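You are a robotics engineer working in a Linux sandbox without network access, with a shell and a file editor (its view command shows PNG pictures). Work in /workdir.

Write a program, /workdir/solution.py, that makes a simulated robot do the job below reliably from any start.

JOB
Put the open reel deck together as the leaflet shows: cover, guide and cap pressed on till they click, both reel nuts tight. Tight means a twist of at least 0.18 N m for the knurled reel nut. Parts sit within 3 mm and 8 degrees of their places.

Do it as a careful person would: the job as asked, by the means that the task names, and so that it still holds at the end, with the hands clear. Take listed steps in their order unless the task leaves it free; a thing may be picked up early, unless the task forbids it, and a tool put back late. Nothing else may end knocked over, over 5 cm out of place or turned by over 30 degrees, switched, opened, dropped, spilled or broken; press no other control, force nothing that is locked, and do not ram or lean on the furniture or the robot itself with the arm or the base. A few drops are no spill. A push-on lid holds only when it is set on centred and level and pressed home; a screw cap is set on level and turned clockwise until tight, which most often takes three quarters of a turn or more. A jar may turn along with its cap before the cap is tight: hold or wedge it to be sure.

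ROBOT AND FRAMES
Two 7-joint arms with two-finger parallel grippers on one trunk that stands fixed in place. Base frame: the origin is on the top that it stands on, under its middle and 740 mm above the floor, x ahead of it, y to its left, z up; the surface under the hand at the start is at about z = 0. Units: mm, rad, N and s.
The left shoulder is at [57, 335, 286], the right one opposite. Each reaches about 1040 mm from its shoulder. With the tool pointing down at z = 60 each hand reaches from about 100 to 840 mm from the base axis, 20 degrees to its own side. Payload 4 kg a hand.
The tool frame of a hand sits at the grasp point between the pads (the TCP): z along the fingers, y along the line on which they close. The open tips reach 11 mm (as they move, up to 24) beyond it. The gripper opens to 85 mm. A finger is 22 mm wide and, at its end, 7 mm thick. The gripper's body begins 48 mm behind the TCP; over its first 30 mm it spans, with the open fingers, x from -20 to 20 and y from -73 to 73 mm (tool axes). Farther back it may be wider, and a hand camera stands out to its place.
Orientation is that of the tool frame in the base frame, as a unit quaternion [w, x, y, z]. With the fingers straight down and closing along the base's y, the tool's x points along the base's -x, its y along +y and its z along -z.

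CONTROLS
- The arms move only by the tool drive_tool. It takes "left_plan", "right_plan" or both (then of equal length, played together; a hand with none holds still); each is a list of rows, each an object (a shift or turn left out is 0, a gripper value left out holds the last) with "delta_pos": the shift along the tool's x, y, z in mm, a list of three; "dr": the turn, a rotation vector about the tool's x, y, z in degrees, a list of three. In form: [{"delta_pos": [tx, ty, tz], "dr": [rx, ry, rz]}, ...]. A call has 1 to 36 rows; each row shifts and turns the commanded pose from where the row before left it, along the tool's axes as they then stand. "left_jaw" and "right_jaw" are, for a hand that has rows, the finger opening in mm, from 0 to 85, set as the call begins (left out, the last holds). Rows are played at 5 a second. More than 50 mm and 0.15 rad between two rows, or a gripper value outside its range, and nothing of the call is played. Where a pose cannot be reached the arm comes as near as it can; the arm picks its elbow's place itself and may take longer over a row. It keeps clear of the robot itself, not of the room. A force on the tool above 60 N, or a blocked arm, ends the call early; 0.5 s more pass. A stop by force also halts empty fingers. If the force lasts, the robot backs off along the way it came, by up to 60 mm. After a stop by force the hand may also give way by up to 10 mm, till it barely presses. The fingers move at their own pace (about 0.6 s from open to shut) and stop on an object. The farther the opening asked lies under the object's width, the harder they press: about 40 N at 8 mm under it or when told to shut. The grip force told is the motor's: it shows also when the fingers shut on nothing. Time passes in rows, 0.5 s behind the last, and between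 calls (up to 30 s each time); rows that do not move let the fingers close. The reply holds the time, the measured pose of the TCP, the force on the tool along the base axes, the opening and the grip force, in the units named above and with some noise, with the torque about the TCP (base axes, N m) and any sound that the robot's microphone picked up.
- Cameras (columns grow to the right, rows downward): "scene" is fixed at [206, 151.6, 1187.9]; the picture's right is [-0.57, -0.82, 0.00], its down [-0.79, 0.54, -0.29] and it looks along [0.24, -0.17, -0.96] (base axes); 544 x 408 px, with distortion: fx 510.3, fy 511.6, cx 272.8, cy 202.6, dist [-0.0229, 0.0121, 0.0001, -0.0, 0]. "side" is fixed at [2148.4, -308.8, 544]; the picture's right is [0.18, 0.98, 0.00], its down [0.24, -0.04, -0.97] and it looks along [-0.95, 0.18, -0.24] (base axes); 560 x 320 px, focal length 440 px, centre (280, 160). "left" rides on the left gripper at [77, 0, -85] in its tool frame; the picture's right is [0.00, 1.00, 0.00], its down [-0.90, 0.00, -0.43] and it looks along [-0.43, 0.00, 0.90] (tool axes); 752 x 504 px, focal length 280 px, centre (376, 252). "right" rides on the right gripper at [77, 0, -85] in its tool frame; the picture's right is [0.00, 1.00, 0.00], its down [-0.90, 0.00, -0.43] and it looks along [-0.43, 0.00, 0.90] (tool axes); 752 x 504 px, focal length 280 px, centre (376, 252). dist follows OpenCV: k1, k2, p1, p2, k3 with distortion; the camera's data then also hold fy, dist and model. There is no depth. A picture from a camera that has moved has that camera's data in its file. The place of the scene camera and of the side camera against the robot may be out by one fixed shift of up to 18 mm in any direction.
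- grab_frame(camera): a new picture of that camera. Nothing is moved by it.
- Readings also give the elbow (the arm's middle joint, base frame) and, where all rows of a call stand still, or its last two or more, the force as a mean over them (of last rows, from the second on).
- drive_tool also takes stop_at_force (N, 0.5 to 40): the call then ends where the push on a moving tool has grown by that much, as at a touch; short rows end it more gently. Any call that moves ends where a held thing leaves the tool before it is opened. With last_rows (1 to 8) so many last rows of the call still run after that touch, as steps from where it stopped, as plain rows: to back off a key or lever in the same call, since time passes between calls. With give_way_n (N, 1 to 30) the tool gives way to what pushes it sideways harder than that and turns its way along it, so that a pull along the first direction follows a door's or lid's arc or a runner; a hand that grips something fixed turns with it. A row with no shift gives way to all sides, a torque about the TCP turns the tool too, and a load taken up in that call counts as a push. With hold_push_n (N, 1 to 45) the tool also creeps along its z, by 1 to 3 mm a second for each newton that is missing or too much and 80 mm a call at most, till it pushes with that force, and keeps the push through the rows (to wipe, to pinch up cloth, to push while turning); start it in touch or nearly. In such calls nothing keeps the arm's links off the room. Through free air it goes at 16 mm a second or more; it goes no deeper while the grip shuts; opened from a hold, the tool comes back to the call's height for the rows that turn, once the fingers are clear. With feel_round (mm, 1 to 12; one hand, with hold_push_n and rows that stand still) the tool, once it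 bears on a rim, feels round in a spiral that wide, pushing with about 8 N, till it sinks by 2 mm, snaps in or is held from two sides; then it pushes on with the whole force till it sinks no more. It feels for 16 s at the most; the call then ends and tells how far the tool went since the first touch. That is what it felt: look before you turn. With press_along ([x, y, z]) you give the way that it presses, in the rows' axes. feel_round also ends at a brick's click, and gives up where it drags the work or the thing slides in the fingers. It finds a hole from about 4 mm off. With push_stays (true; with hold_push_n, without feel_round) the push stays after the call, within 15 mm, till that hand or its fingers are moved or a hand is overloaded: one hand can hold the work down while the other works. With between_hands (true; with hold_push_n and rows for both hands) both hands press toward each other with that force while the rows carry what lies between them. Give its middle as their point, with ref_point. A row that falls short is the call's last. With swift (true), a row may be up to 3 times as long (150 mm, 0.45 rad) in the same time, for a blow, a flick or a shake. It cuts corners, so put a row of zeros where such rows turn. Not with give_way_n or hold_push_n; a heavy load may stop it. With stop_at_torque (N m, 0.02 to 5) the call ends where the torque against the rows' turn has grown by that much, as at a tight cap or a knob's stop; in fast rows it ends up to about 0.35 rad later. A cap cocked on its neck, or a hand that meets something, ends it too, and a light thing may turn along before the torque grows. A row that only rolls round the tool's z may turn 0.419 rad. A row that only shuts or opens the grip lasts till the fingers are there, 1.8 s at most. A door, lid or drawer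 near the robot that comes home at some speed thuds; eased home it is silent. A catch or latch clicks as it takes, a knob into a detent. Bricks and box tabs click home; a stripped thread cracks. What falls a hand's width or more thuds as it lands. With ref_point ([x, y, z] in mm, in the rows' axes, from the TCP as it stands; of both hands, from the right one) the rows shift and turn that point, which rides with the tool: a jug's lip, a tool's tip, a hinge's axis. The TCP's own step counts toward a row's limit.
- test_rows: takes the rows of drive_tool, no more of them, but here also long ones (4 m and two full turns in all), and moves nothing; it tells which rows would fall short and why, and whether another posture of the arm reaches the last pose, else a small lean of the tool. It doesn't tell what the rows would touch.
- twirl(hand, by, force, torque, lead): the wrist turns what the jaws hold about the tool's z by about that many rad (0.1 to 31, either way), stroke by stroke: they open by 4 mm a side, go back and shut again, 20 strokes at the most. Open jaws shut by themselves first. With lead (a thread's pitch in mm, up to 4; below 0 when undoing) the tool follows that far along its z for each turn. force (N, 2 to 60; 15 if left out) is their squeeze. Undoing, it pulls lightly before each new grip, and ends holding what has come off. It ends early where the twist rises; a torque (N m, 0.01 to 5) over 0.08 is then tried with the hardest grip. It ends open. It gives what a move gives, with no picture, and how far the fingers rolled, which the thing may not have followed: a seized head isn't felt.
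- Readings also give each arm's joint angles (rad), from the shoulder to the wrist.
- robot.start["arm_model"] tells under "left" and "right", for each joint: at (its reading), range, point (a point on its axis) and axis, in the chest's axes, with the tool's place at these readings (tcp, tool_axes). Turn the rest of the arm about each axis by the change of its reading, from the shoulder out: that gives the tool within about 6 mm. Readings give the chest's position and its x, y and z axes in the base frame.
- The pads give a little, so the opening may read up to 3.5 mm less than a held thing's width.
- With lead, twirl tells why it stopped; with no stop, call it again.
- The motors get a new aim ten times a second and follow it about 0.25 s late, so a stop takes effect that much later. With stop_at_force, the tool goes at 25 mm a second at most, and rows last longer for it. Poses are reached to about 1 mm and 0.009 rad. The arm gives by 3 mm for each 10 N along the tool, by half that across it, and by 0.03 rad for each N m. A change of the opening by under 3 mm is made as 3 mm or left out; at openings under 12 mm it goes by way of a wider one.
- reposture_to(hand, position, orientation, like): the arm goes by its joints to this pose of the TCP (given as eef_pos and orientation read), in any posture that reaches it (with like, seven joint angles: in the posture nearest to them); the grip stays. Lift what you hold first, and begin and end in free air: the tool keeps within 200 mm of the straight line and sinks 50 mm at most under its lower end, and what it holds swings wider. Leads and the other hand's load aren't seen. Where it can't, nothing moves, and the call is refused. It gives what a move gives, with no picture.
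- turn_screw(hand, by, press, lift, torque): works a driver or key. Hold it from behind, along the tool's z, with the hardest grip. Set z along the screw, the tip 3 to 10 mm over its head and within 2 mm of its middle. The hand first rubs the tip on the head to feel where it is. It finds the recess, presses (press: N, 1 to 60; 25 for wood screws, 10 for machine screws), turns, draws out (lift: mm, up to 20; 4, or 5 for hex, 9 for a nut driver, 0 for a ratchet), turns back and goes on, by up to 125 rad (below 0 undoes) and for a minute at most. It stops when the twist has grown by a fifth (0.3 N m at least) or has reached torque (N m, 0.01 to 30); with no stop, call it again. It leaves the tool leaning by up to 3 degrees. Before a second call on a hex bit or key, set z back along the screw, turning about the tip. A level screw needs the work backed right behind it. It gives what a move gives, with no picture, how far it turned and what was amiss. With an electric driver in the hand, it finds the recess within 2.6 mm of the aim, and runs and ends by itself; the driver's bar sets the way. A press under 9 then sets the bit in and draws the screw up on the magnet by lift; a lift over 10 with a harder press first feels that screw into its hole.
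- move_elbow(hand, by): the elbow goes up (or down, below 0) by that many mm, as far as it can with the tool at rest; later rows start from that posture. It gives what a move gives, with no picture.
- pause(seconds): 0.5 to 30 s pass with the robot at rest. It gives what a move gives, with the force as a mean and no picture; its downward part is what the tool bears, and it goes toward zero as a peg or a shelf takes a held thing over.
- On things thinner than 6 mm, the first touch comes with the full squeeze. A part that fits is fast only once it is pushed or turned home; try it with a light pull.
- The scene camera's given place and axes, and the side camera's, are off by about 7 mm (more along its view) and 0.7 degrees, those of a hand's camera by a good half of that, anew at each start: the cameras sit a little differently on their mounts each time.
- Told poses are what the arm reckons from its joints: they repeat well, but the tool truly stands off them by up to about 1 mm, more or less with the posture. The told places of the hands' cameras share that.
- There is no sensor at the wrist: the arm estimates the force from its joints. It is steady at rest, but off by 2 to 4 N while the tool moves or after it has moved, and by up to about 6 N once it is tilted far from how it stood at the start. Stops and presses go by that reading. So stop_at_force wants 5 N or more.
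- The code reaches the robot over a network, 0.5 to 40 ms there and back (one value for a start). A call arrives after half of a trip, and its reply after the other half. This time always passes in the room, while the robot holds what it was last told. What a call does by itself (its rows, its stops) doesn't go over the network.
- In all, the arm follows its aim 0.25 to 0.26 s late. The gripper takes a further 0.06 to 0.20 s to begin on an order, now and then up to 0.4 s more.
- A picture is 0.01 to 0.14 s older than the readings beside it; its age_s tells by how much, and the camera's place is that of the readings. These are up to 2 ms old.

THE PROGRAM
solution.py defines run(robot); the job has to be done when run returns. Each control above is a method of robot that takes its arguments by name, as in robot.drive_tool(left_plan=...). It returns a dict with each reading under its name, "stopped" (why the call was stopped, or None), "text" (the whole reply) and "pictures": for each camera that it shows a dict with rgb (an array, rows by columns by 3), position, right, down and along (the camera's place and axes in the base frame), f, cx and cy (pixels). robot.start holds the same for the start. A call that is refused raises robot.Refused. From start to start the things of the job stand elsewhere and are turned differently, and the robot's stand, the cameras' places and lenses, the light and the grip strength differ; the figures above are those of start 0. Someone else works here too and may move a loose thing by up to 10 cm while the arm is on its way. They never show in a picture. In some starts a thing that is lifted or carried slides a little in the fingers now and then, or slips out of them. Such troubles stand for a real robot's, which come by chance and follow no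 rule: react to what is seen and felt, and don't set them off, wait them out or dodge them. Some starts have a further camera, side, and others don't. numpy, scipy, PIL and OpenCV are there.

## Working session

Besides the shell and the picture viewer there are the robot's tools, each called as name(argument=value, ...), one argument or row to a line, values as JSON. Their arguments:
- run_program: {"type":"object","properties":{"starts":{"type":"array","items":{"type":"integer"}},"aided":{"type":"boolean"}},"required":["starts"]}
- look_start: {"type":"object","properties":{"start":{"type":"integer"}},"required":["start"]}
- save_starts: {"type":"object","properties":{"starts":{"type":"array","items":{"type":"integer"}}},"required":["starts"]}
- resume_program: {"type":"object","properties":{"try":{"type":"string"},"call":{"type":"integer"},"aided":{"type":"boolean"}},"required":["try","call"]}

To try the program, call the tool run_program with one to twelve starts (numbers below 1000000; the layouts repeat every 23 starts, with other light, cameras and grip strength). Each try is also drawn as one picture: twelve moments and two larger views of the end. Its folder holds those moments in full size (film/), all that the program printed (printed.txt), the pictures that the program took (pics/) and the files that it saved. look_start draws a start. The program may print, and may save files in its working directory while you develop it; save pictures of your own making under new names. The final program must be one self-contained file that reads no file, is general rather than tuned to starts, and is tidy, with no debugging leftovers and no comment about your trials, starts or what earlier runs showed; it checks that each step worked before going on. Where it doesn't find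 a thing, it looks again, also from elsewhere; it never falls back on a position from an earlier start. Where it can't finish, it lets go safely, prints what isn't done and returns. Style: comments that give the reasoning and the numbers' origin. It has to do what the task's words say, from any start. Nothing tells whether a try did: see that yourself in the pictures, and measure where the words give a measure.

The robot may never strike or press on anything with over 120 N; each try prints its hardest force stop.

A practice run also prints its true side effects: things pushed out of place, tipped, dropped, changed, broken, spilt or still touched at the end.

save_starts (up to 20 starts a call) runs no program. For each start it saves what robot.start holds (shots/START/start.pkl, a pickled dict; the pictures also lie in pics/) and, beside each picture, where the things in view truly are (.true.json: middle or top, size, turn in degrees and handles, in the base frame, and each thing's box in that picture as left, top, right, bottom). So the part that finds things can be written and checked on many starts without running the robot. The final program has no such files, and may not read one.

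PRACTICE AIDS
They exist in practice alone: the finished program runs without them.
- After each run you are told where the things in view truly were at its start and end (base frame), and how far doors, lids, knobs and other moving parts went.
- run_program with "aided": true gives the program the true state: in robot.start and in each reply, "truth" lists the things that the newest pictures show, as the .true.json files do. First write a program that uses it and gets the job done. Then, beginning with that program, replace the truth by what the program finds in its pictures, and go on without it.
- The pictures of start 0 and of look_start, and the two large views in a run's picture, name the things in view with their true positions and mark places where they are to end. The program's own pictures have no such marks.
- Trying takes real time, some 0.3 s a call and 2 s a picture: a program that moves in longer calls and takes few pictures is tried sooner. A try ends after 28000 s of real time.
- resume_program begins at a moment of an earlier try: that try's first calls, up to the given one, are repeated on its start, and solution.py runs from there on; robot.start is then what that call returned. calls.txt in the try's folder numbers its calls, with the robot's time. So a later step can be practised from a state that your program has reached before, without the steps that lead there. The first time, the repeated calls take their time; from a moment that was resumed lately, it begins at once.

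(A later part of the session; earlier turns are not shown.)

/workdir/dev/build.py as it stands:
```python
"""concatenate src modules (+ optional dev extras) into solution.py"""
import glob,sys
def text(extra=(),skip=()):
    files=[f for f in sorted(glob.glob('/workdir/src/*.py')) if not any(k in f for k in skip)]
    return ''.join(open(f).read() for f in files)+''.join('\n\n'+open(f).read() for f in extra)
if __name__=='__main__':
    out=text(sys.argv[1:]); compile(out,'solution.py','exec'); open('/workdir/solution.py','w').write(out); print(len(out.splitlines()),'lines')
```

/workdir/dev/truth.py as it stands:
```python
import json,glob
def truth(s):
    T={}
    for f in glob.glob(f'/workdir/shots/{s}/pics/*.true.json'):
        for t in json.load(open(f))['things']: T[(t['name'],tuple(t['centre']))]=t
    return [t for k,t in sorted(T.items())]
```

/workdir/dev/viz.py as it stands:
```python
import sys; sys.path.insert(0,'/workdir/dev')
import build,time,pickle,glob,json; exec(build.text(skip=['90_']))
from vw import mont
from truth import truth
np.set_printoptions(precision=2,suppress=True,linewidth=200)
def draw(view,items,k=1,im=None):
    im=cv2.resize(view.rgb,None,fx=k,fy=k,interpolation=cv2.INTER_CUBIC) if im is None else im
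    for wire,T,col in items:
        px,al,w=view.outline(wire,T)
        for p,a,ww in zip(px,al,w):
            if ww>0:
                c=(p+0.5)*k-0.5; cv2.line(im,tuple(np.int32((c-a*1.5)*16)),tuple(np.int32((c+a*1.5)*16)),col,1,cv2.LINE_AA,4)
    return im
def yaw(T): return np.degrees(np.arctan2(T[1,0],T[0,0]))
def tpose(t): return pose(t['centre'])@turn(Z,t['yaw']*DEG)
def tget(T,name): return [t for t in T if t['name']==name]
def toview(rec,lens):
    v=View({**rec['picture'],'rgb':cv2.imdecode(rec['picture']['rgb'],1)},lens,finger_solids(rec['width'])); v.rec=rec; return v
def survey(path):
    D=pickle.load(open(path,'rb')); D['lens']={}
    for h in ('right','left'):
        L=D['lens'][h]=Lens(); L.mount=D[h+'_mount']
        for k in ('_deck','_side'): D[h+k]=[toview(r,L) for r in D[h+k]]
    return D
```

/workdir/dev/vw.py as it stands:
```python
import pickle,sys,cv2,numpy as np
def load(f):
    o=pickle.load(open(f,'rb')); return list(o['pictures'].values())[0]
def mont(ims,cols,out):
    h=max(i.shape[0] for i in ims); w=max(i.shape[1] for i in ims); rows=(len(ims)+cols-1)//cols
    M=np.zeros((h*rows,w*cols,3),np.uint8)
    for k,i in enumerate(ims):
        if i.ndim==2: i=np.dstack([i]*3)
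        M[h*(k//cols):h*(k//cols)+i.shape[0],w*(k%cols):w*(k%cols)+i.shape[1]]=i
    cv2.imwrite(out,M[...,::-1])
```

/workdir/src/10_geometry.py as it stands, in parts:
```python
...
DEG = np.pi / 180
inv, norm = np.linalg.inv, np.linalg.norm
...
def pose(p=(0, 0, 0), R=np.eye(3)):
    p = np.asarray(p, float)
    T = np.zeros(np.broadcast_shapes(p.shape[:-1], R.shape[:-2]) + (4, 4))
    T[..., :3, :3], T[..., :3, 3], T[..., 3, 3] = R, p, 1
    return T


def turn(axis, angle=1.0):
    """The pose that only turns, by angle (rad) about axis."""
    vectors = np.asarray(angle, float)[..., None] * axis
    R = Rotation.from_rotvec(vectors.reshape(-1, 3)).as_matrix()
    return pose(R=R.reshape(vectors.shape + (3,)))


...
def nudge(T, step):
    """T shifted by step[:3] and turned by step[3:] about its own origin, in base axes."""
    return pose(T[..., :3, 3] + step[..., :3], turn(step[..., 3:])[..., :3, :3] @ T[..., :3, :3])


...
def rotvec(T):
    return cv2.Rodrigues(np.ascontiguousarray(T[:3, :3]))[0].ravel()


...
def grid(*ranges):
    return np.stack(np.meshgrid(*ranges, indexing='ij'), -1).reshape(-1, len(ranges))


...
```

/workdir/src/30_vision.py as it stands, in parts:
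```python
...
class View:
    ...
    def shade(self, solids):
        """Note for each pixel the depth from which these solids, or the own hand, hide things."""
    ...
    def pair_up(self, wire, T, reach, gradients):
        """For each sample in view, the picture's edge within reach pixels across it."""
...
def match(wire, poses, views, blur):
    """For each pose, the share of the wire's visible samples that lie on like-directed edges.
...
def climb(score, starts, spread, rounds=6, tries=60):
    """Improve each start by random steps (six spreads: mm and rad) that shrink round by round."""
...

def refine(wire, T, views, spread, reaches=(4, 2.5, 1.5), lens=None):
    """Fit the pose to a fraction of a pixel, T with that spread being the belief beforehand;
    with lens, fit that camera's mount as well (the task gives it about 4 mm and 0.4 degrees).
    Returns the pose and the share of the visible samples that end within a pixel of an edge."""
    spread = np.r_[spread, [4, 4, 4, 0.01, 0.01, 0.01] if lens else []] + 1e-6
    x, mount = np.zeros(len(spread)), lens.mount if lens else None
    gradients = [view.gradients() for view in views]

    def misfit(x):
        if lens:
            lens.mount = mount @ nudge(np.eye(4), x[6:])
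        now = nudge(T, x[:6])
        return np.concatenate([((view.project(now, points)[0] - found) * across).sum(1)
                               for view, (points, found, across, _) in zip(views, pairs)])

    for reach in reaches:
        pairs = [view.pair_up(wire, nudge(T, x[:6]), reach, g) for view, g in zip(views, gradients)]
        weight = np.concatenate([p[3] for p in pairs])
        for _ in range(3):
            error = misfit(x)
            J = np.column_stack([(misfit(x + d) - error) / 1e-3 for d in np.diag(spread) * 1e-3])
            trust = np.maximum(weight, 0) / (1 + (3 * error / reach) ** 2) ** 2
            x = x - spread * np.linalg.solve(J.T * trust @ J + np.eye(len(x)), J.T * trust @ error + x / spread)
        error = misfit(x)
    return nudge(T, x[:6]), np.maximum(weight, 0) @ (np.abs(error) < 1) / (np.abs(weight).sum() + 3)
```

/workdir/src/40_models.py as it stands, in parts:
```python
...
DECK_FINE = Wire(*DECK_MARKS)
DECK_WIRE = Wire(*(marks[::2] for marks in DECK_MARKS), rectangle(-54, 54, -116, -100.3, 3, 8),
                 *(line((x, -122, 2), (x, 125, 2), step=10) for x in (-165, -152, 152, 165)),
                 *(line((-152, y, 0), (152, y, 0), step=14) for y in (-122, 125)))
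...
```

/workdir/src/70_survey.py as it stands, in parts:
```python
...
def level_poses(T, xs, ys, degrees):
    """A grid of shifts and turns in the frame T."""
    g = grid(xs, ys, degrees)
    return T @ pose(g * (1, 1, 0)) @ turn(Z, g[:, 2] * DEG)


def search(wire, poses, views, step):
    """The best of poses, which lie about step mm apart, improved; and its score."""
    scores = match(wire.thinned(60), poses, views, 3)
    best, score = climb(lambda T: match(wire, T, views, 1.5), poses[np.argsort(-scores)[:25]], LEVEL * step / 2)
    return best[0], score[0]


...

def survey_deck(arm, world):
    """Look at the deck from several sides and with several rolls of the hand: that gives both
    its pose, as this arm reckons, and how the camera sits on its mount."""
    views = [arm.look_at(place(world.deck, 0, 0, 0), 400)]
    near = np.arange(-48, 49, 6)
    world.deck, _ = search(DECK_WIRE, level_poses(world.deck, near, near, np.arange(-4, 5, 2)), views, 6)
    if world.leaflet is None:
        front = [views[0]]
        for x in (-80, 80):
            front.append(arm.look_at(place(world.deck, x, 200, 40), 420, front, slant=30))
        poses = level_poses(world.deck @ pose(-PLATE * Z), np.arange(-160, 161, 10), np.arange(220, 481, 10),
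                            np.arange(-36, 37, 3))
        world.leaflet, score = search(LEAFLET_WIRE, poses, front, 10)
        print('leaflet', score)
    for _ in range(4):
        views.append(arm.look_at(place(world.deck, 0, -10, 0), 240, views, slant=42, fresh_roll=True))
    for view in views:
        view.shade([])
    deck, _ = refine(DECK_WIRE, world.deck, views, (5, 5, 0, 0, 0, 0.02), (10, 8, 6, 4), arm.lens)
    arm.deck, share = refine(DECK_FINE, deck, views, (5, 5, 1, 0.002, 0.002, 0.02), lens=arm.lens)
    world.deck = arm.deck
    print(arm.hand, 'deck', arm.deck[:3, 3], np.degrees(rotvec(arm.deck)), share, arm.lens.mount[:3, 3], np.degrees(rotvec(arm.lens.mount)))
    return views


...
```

run_program(
  starts=[0,1,3,5,6,7,9,14,15,18,20,21],
  aided=true,
)

```text
start 0: the program ran to its end; ended at 208 s after 85 calls; force stops 0; side effects: none; picture: runs/010_start0/film.png
truly, at the start (base frame, mm): open reel deck middle [507.0, 26.0, 53.0], turned 43.0 degrees; reel platter middle [171.0, -179.0, 16.0], turned -50.0 degrees; silver tape reel middle [237.0, -153.0, 50.0], turned 33.0 degrees; reel platter middle [794.0, 301.0, 15.0], turned 114.0 degrees; empty red reel middle [680.0, 268.0, 50.0], turned 68.0 degrees; rubber pinch roller middle [918.0, 243.0, 7.0], turned 91.0 degrees; knurled reel nut middle [441.0, -225.0, 18.0], turned -28.0 degrees; knurled reel nut middle [690.0, 153.0, 18.0], turned 20.0 degrees; roller cap middle [242.0, -339.0, 7.0], turned 40.0 degrees; brass tape guide middle [161.0, -346.0, 9.0], turned -63.0 degrees; head cover middle [775.0, 211.0, 21.0], turned -29.0 degrees; reel board middle [297.0, -198.0, 27.0], turned 53.0 degrees; blue synth lead middle [624.0, 533.0, 2.0]; green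 synth lead middle [656.0, 566.0, 2.0]; white synth lead middle [689.0, 598.0, 2.0]; blue synth plug middle [697.0, 442.0, 7.0], turned 45.0 degrees
truly, at the end (base frame, mm): open reel deck middle [507.0, 26.0, 53.0], turned 43.0 degrees; reel platter middle [171.0, -179.0, 16.0], turned -50.0 degrees; silver tape reel middle [237.0, -153.0, 50.0], turned 33.0 degrees; reel platter middle [794.0, 301.0, 15.0], turned 114.0 degrees; empty red reel middle [680.0, 268.0, 50.0], turned 68.0 degrees; rubber pinch roller middle [918.0, 243.0, 7.0], turned 91.0 degrees; knurled reel nut middle [441.0, -225.0, 18.0], turned -28.0 degrees; knurled reel nut middle [690.0, 153.0, 18.0], turned 20.0 degrees; roller cap middle [242.0, -339.0, 7.0], turned 40.0 degrees; brass tape guide middle [161.0, -346.0, 9.0], turned -63.0 degrees; head cover middle [775.0, 211.0, 21.0], turned -29.0 degrees; blue synth lead middle [624.0, 533.0, 2.0]; reel deck leaflet middle [241.0, 225.0, 133.0], turned 33.0 degrees; green synth lead middle [656.0, 566.0, 2.0]
leaflet 0.7212520453447853
right deck [507.44  24.81  68.98] [-0.23  0.   43.38] 0.9290853031860226 [-2.48 -1.28  5.6 ] [-0.45  0.5  -0.11]
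left deck [507.67  23.79  68.62] [-0.14 -0.03 42.84] 0.9254658385093167 [-0.02  0.93  2.69] [-0.06  0.35 -0.32]
cpu 10.398780062

start 1: the program crashed; ended at 104 s after 36 calls; force stops 0; side effects: none; picture: runs/010_start1/film.png
truly, at the start (base frame, mm): open reel deck middle [448.0, -15.0, 53.0], turned 51.0 degrees; reel platter middle [168.0, -337.0, 15.0], turned 156.0 degrees; silver tape reel middle [167.0, -203.0, 50.0], turned 29.0 degrees; reel platter middle [586.0, 311.0, 16.0], turned 44.0 degrees; empty red reel middle [606.0, 242.0, 50.0], turned 66.0 degrees; rubber pinch roller middle [720.0, 86.0, 16.0], turned 38.0 degrees; knurled reel nut middle [95.0, -251.0, 18.0], turned 133.0 degrees; knurled reel nut middle [847.0, 245.0, 9.0], turned 77.0 degrees; roller cap middle [415.0, -279.0, 7.0], turned 55.0 degrees; brass tape guide middle [272.0, -409.0, 18.0], turned 83.0 degrees; head cover middle [721.0, 277.0, 19.0], turned -24.0 degrees; reel deck leaflet middle [195.0, 205.0, 133.0], turned 45.0 degrees; reel board middle [223.0, -253.0, 27.0], turned 49.0 degrees; roller board middle [660.0, 190.0, 27.0], turned 46.0 degrees
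truly, at the end (base frame, mm): open reel deck middle [448.0, -15.0, 53.0], turned 51.0 degrees; reel platter middle [168.0, -337.0, 15.0], turned 156.0 degrees; silver tape reel middle [167.0, -203.0, 50.0], turned 29.0 degrees; reel platter middle [586.0, 311.0, 16.0], turned 44.0 degrees; empty red reel middle [606.0, 242.0, 50.0], turned 66.0 degrees; rubber pinch roller middle [720.0, 86.0, 16.0], turned 38.0 degrees; knurled reel nut middle [95.0, -251.0, 18.0], turned 133.0 degrees; knurled reel nut middle [847.0, 245.0, 9.0], turned 77.0 degrees; roller cap middle [415.0, -279.0, 7.0], turned 55.0 degrees; brass tape guide middle [272.0, -409.0, 18.0], turned 83.0 degrees; head cover middle [721.0, 277.0, 19.0], turned -24.0 degrees; blue synth lead middle [588.0, 498.0, 2.0]; green synth lead middle [621.0, 530.0, 2.0]; white synth lead middle [653.0, 563.0, 2.0]; blue synth plug middle [661.0, 407.0, 7.0], turned 45.0 degrees; blue synth plug middle [679.0, 425.0, 7.0], turned 45.0 degrees
leaflet 0.6971194991648523
right deck [448.75 -15.62  68.73] [-0.01  0.01 51.38] 0.9022556390977443 [-0.53  0.11 -7.13] [-0.31  0.23  0.18]
Traceback (most recent call last):
  File "solution.py", line 952, in run
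    for k in range(2): views.append(arm.look_at(p.T[:3,3],180,views,slant=28))
                                    ~~~~~~~~~~~^^^^^^^^^^^^^^^^^^^^^^^^^^^^^^
  File "solution.py", line 839, in look_at
    self.travel(self.viewpoint(target, distance, earlier, **wishes))
    ~~~~~~~~~~~^^^^^^^^^^^^^^^^^^^^^^^^^^^^^^^^^^^^^^^^^^^^^^^^^^^^^
  File "solution.py", line 783, in travel
    raise Trouble(f'the {self.hand} arm finds no clear way')
<run_path>.Trouble: the right arm finds no clear way

start 3: the program ran to its end; ended at 184 s after 83 calls; force stops 0; side effects: none; picture: runs/010_start3/film.png
truly, at the start (base frame, mm): open reel deck middle [487.0, 19.0, 53.0], turned 47.0 degrees; reel platter middle [309.0, -377.0, 16.0], turned 117.0 degrees; silver tape reel middle [246.0, -168.0, 50.0], turned 21.0 degrees; reel platter middle [638.0, 183.0, 16.0], turned 31.0 degrees; empty red reel middle [647.0, 283.0, 50.0], turned 64.0 degrees; rubber pinch roller middle [590.0, 347.0, 13.0], turned 9.0 degrees; knurled reel nut middle [425.0, -233.0, 18.0], turned 41.0 degrees; knurled reel nut middle [779.0, 372.0, 9.0], turned 45.0 degrees; roller cap middle [279.0, -93.0, 16.0], turned -13.0 degrees; brass tape guide middle [375.0, -213.0, 18.0], turned -171.0 degrees; head cover middle [883.0, 243.0, 12.0], turned -50.0 degrees; reel deck leaflet middle [227.0, 255.0, 133.0], turned 45.0 degrees; reel board middle [296.0, -225.0, 27.0], turned 41.0 degrees; roller board middle [699.0, 229.0, 27.0], turned 44.0 degrees
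truly, at the end (base frame, mm): open reel deck middle [487.0, 19.0, 53.0], turned 47.0 degrees; reel platter middle [309.0, -377.0, 16.0], turned 117.0 degrees; silver tape reel middle [246.0, -168.0, 50.0], turned 21.0 degrees; reel platter middle [638.0, 183.0, 16.0], turned 31.0 degrees; empty red reel middle [647.0, 283.0, 50.0], turned 64.0 degrees; rubber pinch roller middle [590.0, 347.0, 13.0], turned 9.0 degrees; knurled reel nut middle [425.0, -233.0, 18.0], turned 41.0 degrees; knurled reel nut middle [779.0, 372.0, 9.0], turned 45.0 degrees; roller cap middle [279.0, -93.0, 16.0], turned -13.0 degrees; brass tape guide middle [375.0, -213.0, 18.0], turned -171.0 degrees; head cover middle [883.0, 243.0, 12.0], turned -50.0 degrees; blue synth lead middle [624.0, 533.0, 2.0]; reel deck leaflet middle [227.0, 255.0, 133.0], turned 45.0 degrees; green synth lead middle [656.0, 566.0, 2.0]
leaflet 0.7049890777768468
right deck [488.52  17.41  68.69] [-0.07  0.07 46.55] 0.9391965255157437 [ 2.1  -3.35 -1.27] [-0.08 -0.01 -0.05]
left deck [487.82  18.29  68.58] [-0.03  0.01 46.43] 0.8910585817060637 [ 3.26  0.53 -5.35] [-0.5   0.18  0.08]
cpu 10.080252624

start 5: the program ran to its end; ended at 194 s after 85 calls; force stops 0; side effects: none; picture: runs/010_start5/film.png
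truly, at the start (base frame, mm): open reel deck middle [489.0, -10.0, 53.0], turned 49.0 degrees; reel platter middle [249.0, -311.0, 16.0], turned -136.0 degrees; silver tape reel middle [222.0, -155.0, 50.0], turned 21.0 degrees; reel platter middle [792.0, 378.0, 7.0], turned 60.0 degrees; empty red reel middle [627.0, 276.0, 50.0], turned 63.0 degrees; rubber pinch roller middle [897.0, 218.0, 7.0], turned 49.0 degrees; knurled reel nut middle [313.0, -393.0, 14.0], turned -93.0 degrees; knurled reel nut middle [755.0, 227.0, 18.0], turned -102.0 degrees; roller cap middle [188.0, -367.0, 7.0], turned 53.0 degrees; brass tape guide middle [402.0, -240.0, 18.0], turned 37.0 degrees; head cover middle [709.0, 337.0, 20.0], turned 70.0 degrees; reel deck leaflet middle [234.0, 249.0, 133.0], turned 48.0 degrees; roller board middle [677.0, 221.0, 27.0], turned 43.0 degrees; reel board middle [271.0, -212.0, 27.0], turned 41.0 degrees
truly, at the end (base frame, mm): open reel deck middle [489.0, -10.0, 53.0], turned 49.0 degrees; reel platter middle [249.0, -311.0, 16.0], turned -136.0 degrees; silver tape reel middle [222.0, -155.0, 50.0], turned 21.0 degrees; reel platter middle [792.0, 378.0, 7.0], turned 60.0 degrees; empty red reel middle [627.0, 276.0, 50.0], turned 63.0 degrees; rubber pinch roller middle [897.0, 218.0, 7.0], turned 49.0 degrees; knurled reel nut middle [313.0, -393.0, 14.0], turned -93.0 degrees; knurled reel nut middle [755.0, 227.0, 18.0], turned -102.0 degrees; roller cap middle [188.0, -367.0, 7.0], turned 53.0 degrees; brass tape guide middle [402.0, -240.0, 18.0], turned 37.0 degrees; head cover middle [709.0, 337.0, 20.0], turned 70.0 degrees; blue synth lead middle [624.0, 533.0, 2.0]; reel deck leaflet middle [234.0, 249.0, 133.0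], turned 48.0 degrees; green synth lead middle [656.0, 566.0, 2.0]
leaflet 0.6561993971103575
right deck [490.98 -12.2   69.3 ] [-0.01 -0.06 49.17] 0.9537953795379538 [-2.24 -2.61  1.03] [-0.08  0.5  -0.18]
left deck [490.57  -6.87  68.56] [ 0.06 -0.14 50.53] 0.4777327935222672 [ 0.22  2.68 -4.17] [ 0.26  0.75 -1.49]
cpu 10.240842436

start 6: the program ran to its end; ended at 184 s after 83 calls; force stops 0; side effects: none; picture: runs/010_start6/film.png
truly, at the start (base frame, mm): open reel deck middle [482.0, 22.0, 53.0], turned 40.0 degrees; reel platter middle [328.0, -298.0, 16.0], turned 58.0 degrees; silver tape reel middle [246.0, -165.0, 50.0], turned 19.0 degrees; reel platter middle [770.0, 263.0, 16.0], turned 168.0 degrees; empty red reel middle [650.0, 271.0, 50.0], turned 67.0 degrees; rubber pinch roller middle [775.0, 129.0, 16.0], turned 64.0 degrees; knurled reel nut middle [269.0, -100.0, 18.0], turned -56.0 degrees; knurled reel nut middle [850.0, 355.0, 9.0], turned 58.0 degrees; roller cap middle [326.0, -384.0, 16.0], turned -142.0 degrees; brass tape guide middle [403.0, -183.0, 12.0], turned -53.0 degrees; head cover middle [673.0, 160.0, 21.0], turned 96.0 degrees; reel deck leaflet middle [263.0, 244.0, 133.0], turned 57.0 degrees; reel board middle [293.0, -223.0, 27.0], turned 39.0 degrees; roller board middle [705.0, 220.0, 27.0], turned 47.0 degrees
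truly, at the end (base frame, mm): open reel deck middle [482.0, 22.0, 53.0], turned 40.0 degrees; reel platter middle [328.0, -298.0, 16.0], turned 58.0 degrees; silver tape reel middle [246.0, -165.0, 50.0], turned 19.0 degrees; reel platter middle [770.0, 263.0, 16.0], turned 168.0 degrees; empty red reel middle [650.0, 271.0, 50.0], turned 67.0 degrees; rubber pinch roller middle [775.0, 129.0, 16.0], turned 64.0 degrees; knurled reel nut middle [269.0, -100.0, 18.0], turned -56.0 degrees; knurled reel nut middle [850.0, 355.0, 9.0], turned 58.0 degrees; roller cap middle [326.0, -384.0, 16.0], turned -142.0 degrees; brass tape guide middle [403.0, -183.0, 12.0], turned -53.0 degrees; head cover middle [673.0, 160.0, 21.0], turned 96.0 degrees; reel deck leaflet middle [263.0, 244.0, 133.0], turned 57.0 degrees; blue synth lead middle [624.0, 533.0, 2.0]; green synth lead middle [656.0, 566.0, 2.0]
leaflet 0.5899350060356988
right deck [484.05  19.94  68.53] [-0.01 -0.01 39.8 ] 0.9457768508863399 [-1.47  3.35 -8.15] [-0.31  0.12 -0.14]
left deck [483.71  20.77  68.56] [-0.02 -0.   40.1 ] 0.8624612202688728 [ 0.51 -1.77  4.15] [-0.41  0.82 -0.14]
cpu 10.30636667

start 7: the program ran to its end; ended at 195 s after 86 calls; force stops 0; side effects: none; picture: runs/010_start7/film.png
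truly, at the start (base frame, mm): open reel deck middle [501.0, 5.0, 53.0], turned 49.0 degrees; reel platter middle [325.0, -209.0, 16.0], turned 36.0 degrees; silver tape reel middle [229.0, -130.0, 50.0], turned 23.0 degrees; reel platter middle [775.0, 324.0, 13.0], turned -122.0 degrees; empty red reel middle [647.0, 299.0, 50.0], turned 63.0 degrees; rubber pinch roller middle [800.0, 129.0, 16.0], turned -14.0 degrees; knurled reel nut middle [380.0, -315.0, 14.0], turned -3.0 degrees; knurled reel nut middle [758.0, 52.0, 9.0], turned 126.0 degrees; roller cap middle [147.0, -179.0, 16.0], turned -120.0 degrees; brass tape guide middle [260.0, -86.0, 18.0], turned -83.0 degrees; head cover middle [634.0, 393.0, 21.0], turned 161.0 degrees; reel deck leaflet middle [258.0, 229.0, 133.0], turned 47.0 degrees; reel board middle [280.0, -186.0, 27.0], turned 43.0 degrees; roller board middle [698.0, 245.0, 27.0], turned 43.0 degrees
truly, at the end (base frame, mm): open reel deck middle [501.0, 5.0, 53.0], turned 49.0 degrees; reel platter middle [325.0, -209.0, 16.0], turned 36.0 degrees; silver tape reel middle [229.0, -130.0, 50.0], turned 23.0 degrees; reel platter middle [775.0, 324.0, 13.0], turned -122.0 degrees; empty red reel middle [647.0, 299.0, 50.0], turned 63.0 degrees; rubber pinch roller middle [800.0, 129.0, 16.0], turned -14.0 degrees; knurled reel nut middle [380.0, -315.0, 14.0], turned -3.0 degrees; knurled reel nut middle [758.0, 52.0, 9.0], turned 126.0 degrees; roller cap middle [147.0, -179.0, 16.0], turned -120.0 degrees; brass tape guide middle [260.0, -86.0, 18.0], turned -83.0 degrees; head cover middle [634.0, 393.0, 21.0], turned 161.0 degrees; blue synth lead middle [624.0, 533.0, 2.0]; reel deck leaflet middle [258.0, 229.0, 133.0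], turned 47.0 degrees; green synth lead middle [656.0, 566.0, 2.0]
leaflet 0.6423623204231262
right deck [503.16   2.9   69.48] [-0.08  0.01 49.6 ] 0.9281886387995713 [-2.15  0.99 -8.64] [-0.07  0.28 -0.31]
left deck [509.61   5.59  70.4 ] [-0.06  0.01 51.14] 0.49075975359342916 [-4.79  4.23  0.8 ] [ 0.52  1.23 -1.01]
cpu 10.028032087

start 9: the program ran to its end; ended at 204 s after 85 calls; force stops 0; side effects: none; picture: runs/010_start9/film.png
truly, at the start (base frame, mm): open reel deck middle [472.0, 13.0, 53.0], turned 51.0 degrees; reel platter middle [158.0, -296.0, 7.0], turned 161.0 degrees; silver tape reel middle [216.0, -159.0, 50.0], turned 25.0 degrees; reel platter middle [655.0, 376.0, 16.0], turned 30.0 degrees; empty red reel middle [663.0, 291.0, 50.0], turned 67.0 degrees; rubber pinch roller middle [703.0, 131.0, 16.0], turned -9.0 degrees; knurled reel nut middle [125.0, -126.0, 14.0], turned 119.0 degrees; knurled reel nut middle [554.0, 233.0, 9.0], turned -95.0 degrees; roller cap middle [378.0, -228.0, 16.0], turned 137.0 degrees; brass tape guide middle [200.0, -47.0, 14.0], turned -97.0 degrees; head cover middle [785.0, 79.0, 20.0], turned -45.0 degrees; reel deck leaflet middle [261.0, 236.0, 133.0], turned 42.0 degrees; reel board middle [269.0, -212.0, 27.0], turned 45.0 degrees; roller board middle [718.0, 240.0, 27.0], turned 47.0 degrees
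truly, at the end (base frame, mm): open reel deck middle [472.0, 13.0, 53.0], turned 51.0 degrees; reel platter middle [158.0, -296.0, 7.0], turned 161.0 degrees; silver tape reel middle [216.0, -159.0, 50.0], turned 25.0 degrees; reel platter middle [655.0, 376.0, 16.0], turned 30.0 degrees; empty red reel middle [663.0, 291.0, 50.0], turned 67.0 degrees; rubber pinch roller middle [703.0, 131.0, 16.0], turned -9.0 degrees; knurled reel nut middle [125.0, -126.0, 14.0], turned 119.0 degrees; knurled reel nut middle [554.0, 233.0, 9.0], turned -95.0 degrees; roller cap middle [378.0, -228.0, 16.0], turned 137.0 degrees; brass tape guide middle [200.0, -47.0, 14.0], turned -97.0 degrees; head cover middle [785.0, 79.0, 20.0], turned -45.0 degrees; blue synth lead middle [624.0, 533.0, 2.0]; reel deck leaflet middle [261.0, 236.0, 133.0], turned 42.0 degrees; green synth lead middle [656.0, 566.0, 2.0]
leaflet 0.6772703443254743
right deck [474.44  10.47  68.96] [-0.12 -0.05 51.76] 0.9365079365079365 [-1.53  0.54  8.53] [-0.13  0.49 -0.35]
left deck [472.79  11.77  68.89] [-0.01 -0.01 51.36] 0.9537688442211055 [-2.49  0.36 -5.2 ] [0.67 0.11 0.27]
cpu 10.306904557

start 14: the program ran to its end; ended at 191 s after 84 calls; force stops 0; side effects: none; picture: runs/010_start14/film.png
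truly, at the start (base frame, mm): open reel deck middle [477.0, 18.0, 53.0], turned 45.0 degrees; reel platter middle [270.0, -397.0, 12.0], turned 119.0 degrees; silver tape reel middle [204.0, -174.0, 50.0], turned 25.0 degrees; reel platter middle [728.0, 20.0, 7.0], turned -90.0 degrees; empty red reel middle [654.0, 279.0, 50.0], turned 65.0 degrees; rubber pinch roller middle [607.0, 215.0, 16.0], turned 86.0 degrees; knurled reel nut middle [281.0, -104.0, 14.0], turned -51.0 degrees; knurled reel nut middle [832.0, 295.0, 9.0], turned 60.0 degrees; roller cap middle [154.0, -296.0, 7.0], turned 159.0 degrees; brass tape guide middle [240.0, -254.0, 18.0], turned 26.0 degrees; head cover middle [704.0, 154.0, 21.0], turned -97.0 degrees; reel deck leaflet middle [254.0, 239.0, 133.0], turned 52.0 degrees; reel board middle [257.0, -227.0, 27.0], turned 45.0 degrees; roller board middle [707.0, 226.0, 27.0], turned 45.0 degrees
truly, at the end (base frame, mm): open reel deck middle [477.0, 18.0, 53.0], turned 45.0 degrees; reel platter middle [270.0, -397.0, 12.0], turned 119.0 degrees; silver tape reel middle [204.0, -174.0, 50.0], turned 25.0 degrees; reel platter middle [728.0, 20.0, 7.0], turned -90.0 degrees; empty red reel middle [654.0, 279.0, 50.0], turned 65.0 degrees; rubber pinch roller middle [607.0, 215.0, 16.0], turned 86.0 degrees; knurled reel nut middle [281.0, -104.0, 14.0], turned -51.0 degrees; knurled reel nut middle [832.0, 295.0, 9.0], turned 60.0 degrees; roller cap middle [154.0, -296.0, 7.0], turned 159.0 degrees; brass tape guide middle [240.0, -254.0, 18.0], turned 26.0 degrees; head cover middle [704.0, 154.0, 21.0], turned -97.0 degrees; blue synth lead middle [624.0, 533.0, 2.0]; reel deck leaflet middle [254.0, 239.0, 133.0],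 turned 52.0 degrees; green synth lead middle [656.0, 566.0, 2.0]
leaflet 0.6602911025441754
right deck [478.71  15.97  68.72] [-0.03 -0.13 44.88] 0.9172932330827067 [ 2.08 -2.46 -2.88] [-0.36 -0.18  0.44]
left deck [479.11  16.36  69.21] [ 0.   -0.2  45.17] 0.9273104880581516 [-1.56 -3.18  4.59] [-0.66  0.39 -0.24]
cpu 10.020570593

start 15: the program ran to its end; ended at 195 s after 86 calls; force stops 0; side effects: none; picture: runs/010_start15/film.png
truly, at the start (base frame, mm): open reel deck middle [477.0, -18.0, 53.0], turned 135.0 degrees; reel platter middle [736.0, -60.0, 16.0], turned -152.0 degrees; silver tape reel middle [656.0, -265.0, 50.0], turned 117.0 degrees; reel platter middle [351.0, 154.0, 15.0], turned 62.0 degrees; empty red reel middle [216.0, 159.0, 50.0], turned 155.0 degrees; rubber pinch roller middle [310.0, 391.0, 13.0], turned -99.0 degrees; knurled reel nut middle [751.0, -158.0, 18.0], turned 148.0 degrees; knurled reel nut middle [163.0, 325.0, 9.0], turned 10.0 degrees; roller cap middle [864.0, -146.0, 16.0], turned 56.0 degrees; brass tape guide middle [790.0, -370.0, 9.0], turned -31.0 degrees; head cover middle [127.0, 157.0, 21.0], turned 36.0 degrees; reel deck leaflet middle [242.0, -256.0, 133.0], turned 130.0 degrees; roller board middle [269.0, 212.0, 27.0], turned 135.0 degrees; reel board middle [707.0, -210.0, 27.0], turned 137.0 degrees; red synth plug middle [697.0, -442.0, 7.0], turned 135.0 degrees; red synth plug middle [714.0, -460.0, 7.0], turned 135.0 degrees
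truly, at the end (base frame, mm): open reel deck middle [477.0, -18.0, 53.0], turned 135.0 degrees; reel platter middle [736.0, -60.0, 16.0], turned -152.0 degrees; silver tape reel middle [656.0, -265.0, 50.0], turned 117.0 degrees; reel platter middle [351.0, 154.0, 15.0], turned 62.0 degrees; empty red reel middle [216.0, 159.0, 50.0], turned 155.0 degrees; rubber pinch roller middle [310.0, 391.0, 13.0], turned -99.0 degrees; knurled reel nut middle [751.0, -158.0, 18.0], turned 148.0 degrees; knurled reel nut middle [163.0, 325.0, 9.0], turned 10.0 degrees; roller cap middle [864.0, -146.0, 16.0], turned 56.0 degrees; brass tape guide middle [790.0, -370.0, 9.0], turned -31.0 degrees; head cover middle [127.0, 157.0, 21.0], turned 36.0 degrees; left monitor speaker middle [226.0, -806.0, 180.0], turned -135.0 degrees; reel deck leaflet middle [242.0, -256.0, 133.0], turned 130.0 degrees; red synth lead middle [624.0, -534.0, 2.0]; yellow synth lead middle [656.0, -566.0, 2.0]
leaflet 0.6816157873164225
right deck [479.38 -16.99  68.59] [ -0.04   0.13 135.56] 0.9117352056168505 [ 0.99 -2.58  2.15] [-0.44 -0.16 -0.53]
left deck [483.54 -13.81  68.43] [ -0.03   0.14 134.96] 0.3659274193548387 [-4.64  3.5  -0.76] [0.36 0.8  0.56]
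cpu 10.196869956

start 18: the program ran to its end; ended at 198 s after 84 calls; force stops 0; side effects: none; picture: runs/010_start18/film.png
truly, at the start (base frame, mm): open reel deck middle [496.0, 20.0, 53.0], turned 48.0 degrees; reel platter middle [144.0, -188.0, 16.0], turned 58.0 degrees; silver tape reel middle [225.0, -169.0, 50.0], turned 25.0 degrees; reel platter middle [808.0, 260.0, 16.0], turned -144.0 degrees; empty red reel middle [674.0, 274.0, 50.0], turned 63.0 degrees; rubber pinch roller middle [809.0, 169.0, 16.0], turned -140.0 degrees; knurled reel nut middle [169.0, -369.0, 9.0], turned -116.0 degrees; knurled reel nut middle [593.0, 234.0, 18.0], turned 69.0 degrees; roller cap middle [244.0, -306.0, 16.0], turned -106.0 degrees; brass tape guide middle [380.0, -164.0, 12.0], turned -51.0 degrees; head cover middle [759.0, 328.0, 20.0], turned 81.0 degrees; blue synth lead middle [624.0, 533.0, 2.0]; green synth lead middle [656.0, 566.0, 2.0]; reel board middle [278.0, -222.0, 27.0], turned 45.0 degrees; white synth lead middle [689.0, 598.0, 2.0]
truly, at the end (base frame, mm): open reel deck middle [496.0, 20.0, 53.0], turned 48.0 degrees; reel platter middle [144.0, -188.0, 16.0], turned 58.0 degrees; silver tape reel middle [225.0, -169.0, 50.0], turned 25.0 degrees; reel platter middle [808.0, 260.0, 16.0], turned -144.0 degrees; empty red reel middle [674.0, 274.0, 50.0], turned 63.0 degrees; rubber pinch roller middle [809.0, 169.0, 16.0], turned -140.0 degrees; knurled reel nut middle [169.0, -369.0, 9.0], turned -116.0 degrees; knurled reel nut middle [593.0, 234.0, 18.0], turned 69.0 degrees; roller cap middle [244.0, -306.0, 16.0], turned -106.0 degrees; brass tape guide middle [380.0, -164.0, 12.0], turned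 -51.0 degrees; head cover middle [759.0, 328.0, 20.0], turned 81.0 degrees; reel deck leaflet middle [269.0, 265.0, 133.0], turned 39.0 degrees; blue synth lead middle [624.0, 533.0, 2.0]; green synth lead middle [656.0, 566.0, 2.0]
leaflet 0.5711862390691583
right deck [497.21  19.13  68.71] [ 0.04 -0.06 47.66] 0.9414141414141414 [ -2.99   1.74 -10.29] [-0.28 -0.13  0.49]
left deck [489.26  17.39  68.04] [ 0.08 -0.06 46.53] 0.38485158648925283 [ 6.72 -2.08 -2.53] [-0.72 -1.56  0.88]
cpu 10.06093902

start 20: the program ran to its end; ended at 179 s after 83 calls; force stops 0; side effects: none; picture: runs/010_start20/film.png
truly, at the start (base frame, mm): open reel deck middle [476.0, -10.0, 53.0], turned 139.0 degrees; reel platter middle [580.0, -227.0, 16.0], turned 17.0 degrees; silver tape reel middle [666.0, -269.0, 50.0], turned 119.0 degrees; reel platter middle [133.0, 125.0, 14.0], turned -50.0 degrees; empty red reel middle [223.0, 158.0, 50.0], turned 155.0 degrees; rubber pinch roller middle [359.0, 225.0, 16.0], turned -26.0 degrees; knurled reel nut middle [741.0, -139.0, 18.0], turned 72.0 degrees; knurled reel nut middle [225.0, 334.0, 9.0], turned 158.0 degrees; roller cap middle [800.0, -103.0, 16.0], turned -79.0 degrees; brass tape guide middle [619.0, -150.0, 12.0], turned 58.0 degrees; head cover middle [398.0, 315.0, 20.0], turned 20.0 degrees; reel deck leaflet middle [230.0, -262.0, 133.0], turned 134.0 degrees; roller board middle [276.0, 211.0, 27.0], turned 135.0 degrees; reel board middle [715.0, -213.0, 27.0], turned 139.0 degrees; red synth plug middle [697.0, -442.0, 7.0], turned 135.0 degrees; red synth plug middle [714.0, -460.0, 7.0], turned 135.0 degrees
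truly, at the end (base frame, mm): open reel deck middle [476.0, -10.0, 53.0], turned 139.0 degrees; reel platter middle [580.0, -227.0, 16.0], turned 17.0 degrees; silver tape reel middle [666.0, -269.0, 50.0], turned 119.0 degrees; reel platter middle [133.0, 125.0, 14.0], turned -50.0 degrees; empty red reel middle [223.0, 158.0, 50.0], turned 155.0 degrees; rubber pinch roller middle [359.0, 225.0, 16.0], turned -26.0 degrees; knurled reel nut middle [741.0, -139.0, 18.0], turned 72.0 degrees; knurled reel nut middle [225.0, 334.0, 9.0], turned 158.0 degrees; roller cap middle [800.0, -103.0, 16.0], turned -79.0 degrees; brass tape guide middle [619.0, -150.0, 12.0], turned 58.0 degrees; head cover middle [398.0, 315.0, 20.0], turned 20.0 degrees; left monitor speaker middle [226.0, -806.0, 180.0], turned -135.0 degrees; red synth lead middle [624.0, -534.0, 2.0]; reel deck leaflet middle [230.0, -262.0, 133.0], turned 134.0 degrees; yellow synth lead middle [656.0, -566.0, 2.0]
leaflet 0.5785479199286946
right deck [478.54  -8.42  68.34] [ -0.09  -0.03 138.96] 0.9388379204892966 [-1.09 -3.47 12.31] [ 0.06  0.62 -0.34]
left deck [478.17  -7.69  68.32] [ -0.07  -0.1  138.88] 0.960960960960961 [ 0.8   4.55 -6.27] [-0.19  0.38 -0.2 ]
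cpu 9.94231182

start 21: the program ran to its end; ended at 200 s after 86 calls; force stops 0; side effects: none; picture: runs/010_start21/film.png
truly, at the start (base frame, mm): open reel deck middle [509.0, 19.0, 53.0], turned 46.0 degrees; reel platter middle [213.0, -315.0, 16.0], turned -111.0 degrees; silver tape reel middle [206.0, -170.0, 50.0], turned 25.0 degrees; reel platter middle [782.0, 359.0, 7.0], turned -9.0 degrees; empty red reel middle [654.0, 279.0, 50.0], turned 65.0 degrees; rubber pinch roller middle [774.0, 100.0, 16.0], turned 20.0 degrees; knurled reel nut middle [289.0, -63.0, 9.0], turned 128.0 degrees; knurled reel nut middle [858.0, 138.0, 9.0], turned -162.0 degrees; roller cap middle [300.0, -296.0, 16.0], turned -126.0 degrees; brass tape guide middle [404.0, -296.0, 18.0], turned -145.0 degrees; head cover middle [660.0, 351.0, 21.0], turned -172.0 degrees; reel deck leaflet middle [247.0, 235.0, 133.0], turned 50.0 degrees; roller board middle [707.0, 226.0, 27.0], turned 45.0 degrees; reel board middle [259.0, -223.0, 27.0], turned 45.0 degrees; blue synth plug middle [697.0, 442.0, 7.0], turned 45.0 degrees; blue synth plug middle [715.0, 460.0, 7.0], turned 45.0 degrees
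truly, at the end (base frame, mm): open reel deck middle [509.0, 19.0, 53.0], turned 46.0 degrees; reel platter middle [213.0, -315.0, 16.0], turned -111.0 degrees; silver tape reel middle [206.0, -170.0, 50.0], turned 25.0 degrees; reel platter middle [782.0, 359.0, 7.0], turned -9.0 degrees; empty red reel middle [654.0, 279.0, 50.0], turned 65.0 degrees; rubber pinch roller middle [774.0, 100.0, 16.0], turned 20.0 degrees; knurled reel nut middle [289.0, -63.0, 9.0], turned 128.0 degrees; knurled reel nut middle [858.0, 138.0, 9.0], turned -162.0 degrees; roller cap middle [300.0, -296.0, 16.0], turned -126.0 degrees; brass tape guide middle [404.0, -296.0, 18.0], turned -145.0 degrees; head cover middle [660.0, 351.0, 21.0], turned -172.0 degrees; blue synth lead middle [624.0, 533.0, 2.0]; reel deck leaflet middle [247.0, 235.0, 133.0], turned 50.0 degrees; green synth lead middle [656.0, 566.0, 2.0]
leaflet 0.5459984649311412
right deck [511.33  17.84  68.46] [-0.02 -0.   46.47] 0.9496981891348089 [ 1.09 -0.75 -2.93] [0.45 0.13 0.24]
left deck [510.05  17.59  68.47] [-0.01 -0.02 46.44] 0.9340885684860968 [ 2.33 -0.38  0.85] [-0.33  0.3   0.06]
cpu 10.259457437
```

```bash
free -m
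```

```text
               total        used        free      shared  buff/cache   available
Mem:            3984         362        3125          13         722        3622
Swap:              0           0           0
```

```bash
cd /workdir && python3 - <<'E'
s=open('src/30_vision.py').read()
s=s.replace("def refine(wire, T, views, spread, reaches=(4, 2.5, 1.5), lens=None):","def refine(wire, T, views, spread, reaches=(4, 2.5, 1.5), lens=None, as_seen=None):")
s=s.replace('''    with lens, fit that camera's mount as well (the task gives it about 4 mm and 0.4 degrees).
''','''    with lens, fit that camera's mount as well (the task gives it about 4 mm and 0.4 degrees);
    as_seen may tell, view by view, where to look for the edges at first.
''')
s=s.replace('''        pairs = [view.pair_up(wire, nudge(T, x[:6]), reach, g) for view, g in zip(views, gradients)]
''','''        guesses, as_seen = as_seen or [nudge(T, x[:6])] * len(views), None
        pairs = [v.pair_up(wire, guess, min(reach, 5), g) for v, guess, g in zip(views, guesses, gradients)]
''')
s=s.replace("[4, 4, 4, 0.01, 0.01, 0.01]","[4, 4, 8, 0.01, 0.01, 0.01]")
open('src/30_vision.py','w').write(s)
s=open('src/70_survey.py').read()
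a=s.index("    for view in views:\n        view.shade([])"); b=s.index("    world.deck = arm.deck\n")
s=s[:a]+"    arm.deck, share = calibrate(world.deck, views, arm.lens)\n"+s[b:]
s=s.replace("def survey_deck(",'''def calibrate(deck, views, lens):
    """Fit the deck and the camera's mount together. Till then each picture shows the deck
    somewhere else, by up to 15 mm, so its edges are first looked for view by view."""
    as_seen = []
    for view in views:
        view.shade([])
        near = deck @ pose(grid(*[np.arange(-20, 21, 4)] * 3))
        starts = near[np.argsort(-match(DECK_WIRE, near, [view], 3))[:8]]
        best, _ = climb(lambda T: match(DECK_WIRE, T, [view], 1.5), starts, np.array([2, 2, 2, 0.005, 0.005, 0.01]))
        as_seen.append(best[0])
    return refine(DECK_FINE, deck, views, (8, 8, 1, 0.002, 0.002, 0.03), (40, 5, 3, 2, 1.5), lens, as_seen)


def survey_deck(''')
open('src/70_survey.py','w').write(s)
E
cat > dev/t8.py <<'E'
exec(open('/workdir/dev/viz.py').read())
for f in sorted(glob.glob('runs/010_*/survey.pkl')):
    D=survey(f); d=tget(D['truth'],'open reel deck')[0]; T0=pose((*d['centre'][:2],68))@turn(Z,d['yaw']*DEG)@pose((0,-1.5,0)); raw=pickle.load(open(f,'rb'))
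    for h in ('right','left'):
        L=D['lens'][h]; L.mount=np.eye(4); views=D[h+'_deck']; t=time.time()
        near=np.arange(-48,49,6); T,_=search(DECK_WIRE,level_poses(T0,near,near,np.arange(-4,5,2)),views[:1],6)
        T,share=calibrate(T,views,L)
        res=[refine(DECK_FINE,T,[v],(2,2,0,0,0,0))[0][:2,3]-T[:2,3] for v in views]
        print(f[9:16],h[0],T[:3,3]-T0[:3,3],round(yaw(T)-yaw(T0),2),round(share,2),L.mount[:3,3],np.degrees(rotvec(L.mount)),'res',norm(res,axis=1),round(time.time()-t,1))
        raw[h+'_mount']=L.mount; raw[h+'_T']=T
    pickle.dump(raw,open(f,'wb'))
E
python3 dev/t8.py
```

```text
start0/ r [-0.5  -0.06  1.  ] 0.31 0.92 [-2.4  -1.06  5.67] [-0.4   0.47 -0.06] res [0.09 0.22 0.15 0.19 0.59] 2.1
start0/ l [-0.32 -1.11  0.55] -0.2 0.93 [0.01 0.82 2.79] [-0.08  0.33 -0.25] res [0.1  0.17 0.1  0.03 0.27] 2.1
start14 r [ 0.65 -1.    0.73] -0.05 0.92 [ 1.98 -2.39 -2.88] [-0.35 -0.15  0.38] res [0.31 0.08 0.1  0.1  0.16] 2.0
start14 l [ 1.1  -0.56  1.26] 0.13 0.94 [-1.44 -2.92  4.59] [-0.62  0.36 -0.21] res [0.05 0.23 0.05 0.25 0.55] 2.0
start15 r [ 1.33 -0.08  0.61] 0.55 0.91 [ 0.87 -2.49  2.14] [-0.43 -0.14 -0.51] res [0.09 0.25 0.51 0.2  0.92] 1.9
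start15 l [0.29 0.56 0.77] 0.32 0.93 [1.73 3.93 0.32] [-0.26  0.41 -0.09] res [0.16 0.14 0.07 0.1  0.43] 2.0
start18 r [0.09 0.14 0.7 ] -0.35 0.94 [ -2.97   1.76 -10.29] [-0.27 -0.14  0.49] res [0.15 0.25 0.02 0.12 0.25] 2.0
start18 l [ 1.91 -2.42  0.43] -1.06 0.85 [-1.41 -6.58 -6.71] [-0.07 -0.34  0.74] res [0.52 0.23 0.05 1.41 0.57] 2.0
start20 r [1.48 0.38 0.34] -0.06 0.94 [-1.18 -3.36 12.45] [ 0.07  0.63 -0.31] res [0.09 0.25 0.23 0.24 0.29] 2.0
start20 l [1.19 1.18 0.27] -0.21 0.96 [ 0.78  4.44 -6.27] [-0.21  0.36 -0.11] res [0.05 0.13 0.3  0.1  0.09] 2.1
start21 r [ 1.25 -0.13  0.47] 0.5 0.95 [ 1.06 -0.75 -2.93] [0.45 0.14 0.21] res [0.14 0.09 0.04 0.09 0.03] 2.3
start21 l [-0.03 -0.38  0.45] 0.46 0.93 [ 2.32 -0.33  0.88] [-0.31  0.3   0.05] res [0.07 0.03 0.06 0.04 0.07] 2.0
start3/ r [ 0.44 -0.57  0.71] -0.48 0.93 [ 2.17 -3.25 -1.27] [-0.07 -0.03 -0.03] res [0.24 0.07 0.14 0.38 0.15] 2.2
start3/ l [-0.28  0.29  0.52] -0.53 0.89 [ 3.13  0.46 -5.27] [-0.5   0.22  0.05] res [0.15 0.15 0.06 0.06 0.16] 2.0
start5/ r [ 0.85 -1.21  1.3 ] 0.13 0.95 [-2.15 -2.57  1.02] [-0.08  0.47 -0.15] res [0.12 0.05 0.17 0.26 0.31] 2.0
start5/ l [-0.1  -0.46  1.42] -0.12 0.95 [ 5.03 -4.1  -4.35] [-0.75  0.38  0.04] res [0.06 0.13 0.12 0.13 0.02] 2.1
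start6/ r [ 1.08 -0.93  0.54] -0.14 0.95 [-1.55  3.39 -8.15] [-0.3   0.15 -0.18] res [0.27 0.03 0.06 0.07 0.21] 2.3
start6/ l [ 0.75 -0.08  0.53] 0.04 0.86 [ 0.63 -1.75  4.16] [-0.4   0.78 -0.09] res [0.31 0.14 0.03 0.01 0.05] 1.9
start7/ r [ 1.03 -1.1   1.5 ] 0.52 0.93 [-1.99  1.1  -8.65] [-0.04  0.23 -0.25] res [0.06 0.57 0.06 0.11 0.23] 1.9
start7/ l [0.78 0.66 1.07] 0.81 0.92 [0.2  3.65 5.06] [-0.32  0.45 -0.13] res [0.27 0.14 0.12 0.23 0.4 ] 2.0
start9/ r [ 1.29 -1.56  1.  ] 0.69 0.94 [-1.41  0.65  8.53] [-0.11  0.45 -0.29] res [0.09 0.12 0.1  0.2  0.67] 2.0
start9/ l [-0.37 -0.3   0.74] 0.4 0.95 [-2.56  0.21 -5.09] [0.66 0.13 0.24] res [0.03 0.04 0.06 0.05 0.06] 2.0
```

```bash
cd /workdir && cat > dev/t9.py <<'E'
exec(open('/workdir/dev/viz.py').read())
D=survey('runs/010_start18/survey.pkl'); h='left'; T=D[h+'_T']; ims=[]
for v in D[h+'_deck']:
    v.shade([]); print(refine(DECK_FINE,T,[v],(0,0,0,0,0,0))[1], refine(DECK_FINE,T,[v],(3,3,3,.01,.01,.01))[1])
    ims.append(draw(v,[(DECK_FINE,T,(0,255,0))])[:400])
mont(ims,2,'v/a.png')
E
python3 dev/t9.py
```

```text
0.9671361502347418 0.9765258215962441
0.9364161849710982 0.9418604651162791
0.8967136150234741 0.9248826291079812
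0.5774647887323944 0.8591549295774648
0.848780487804878 0.9560975609756097
```

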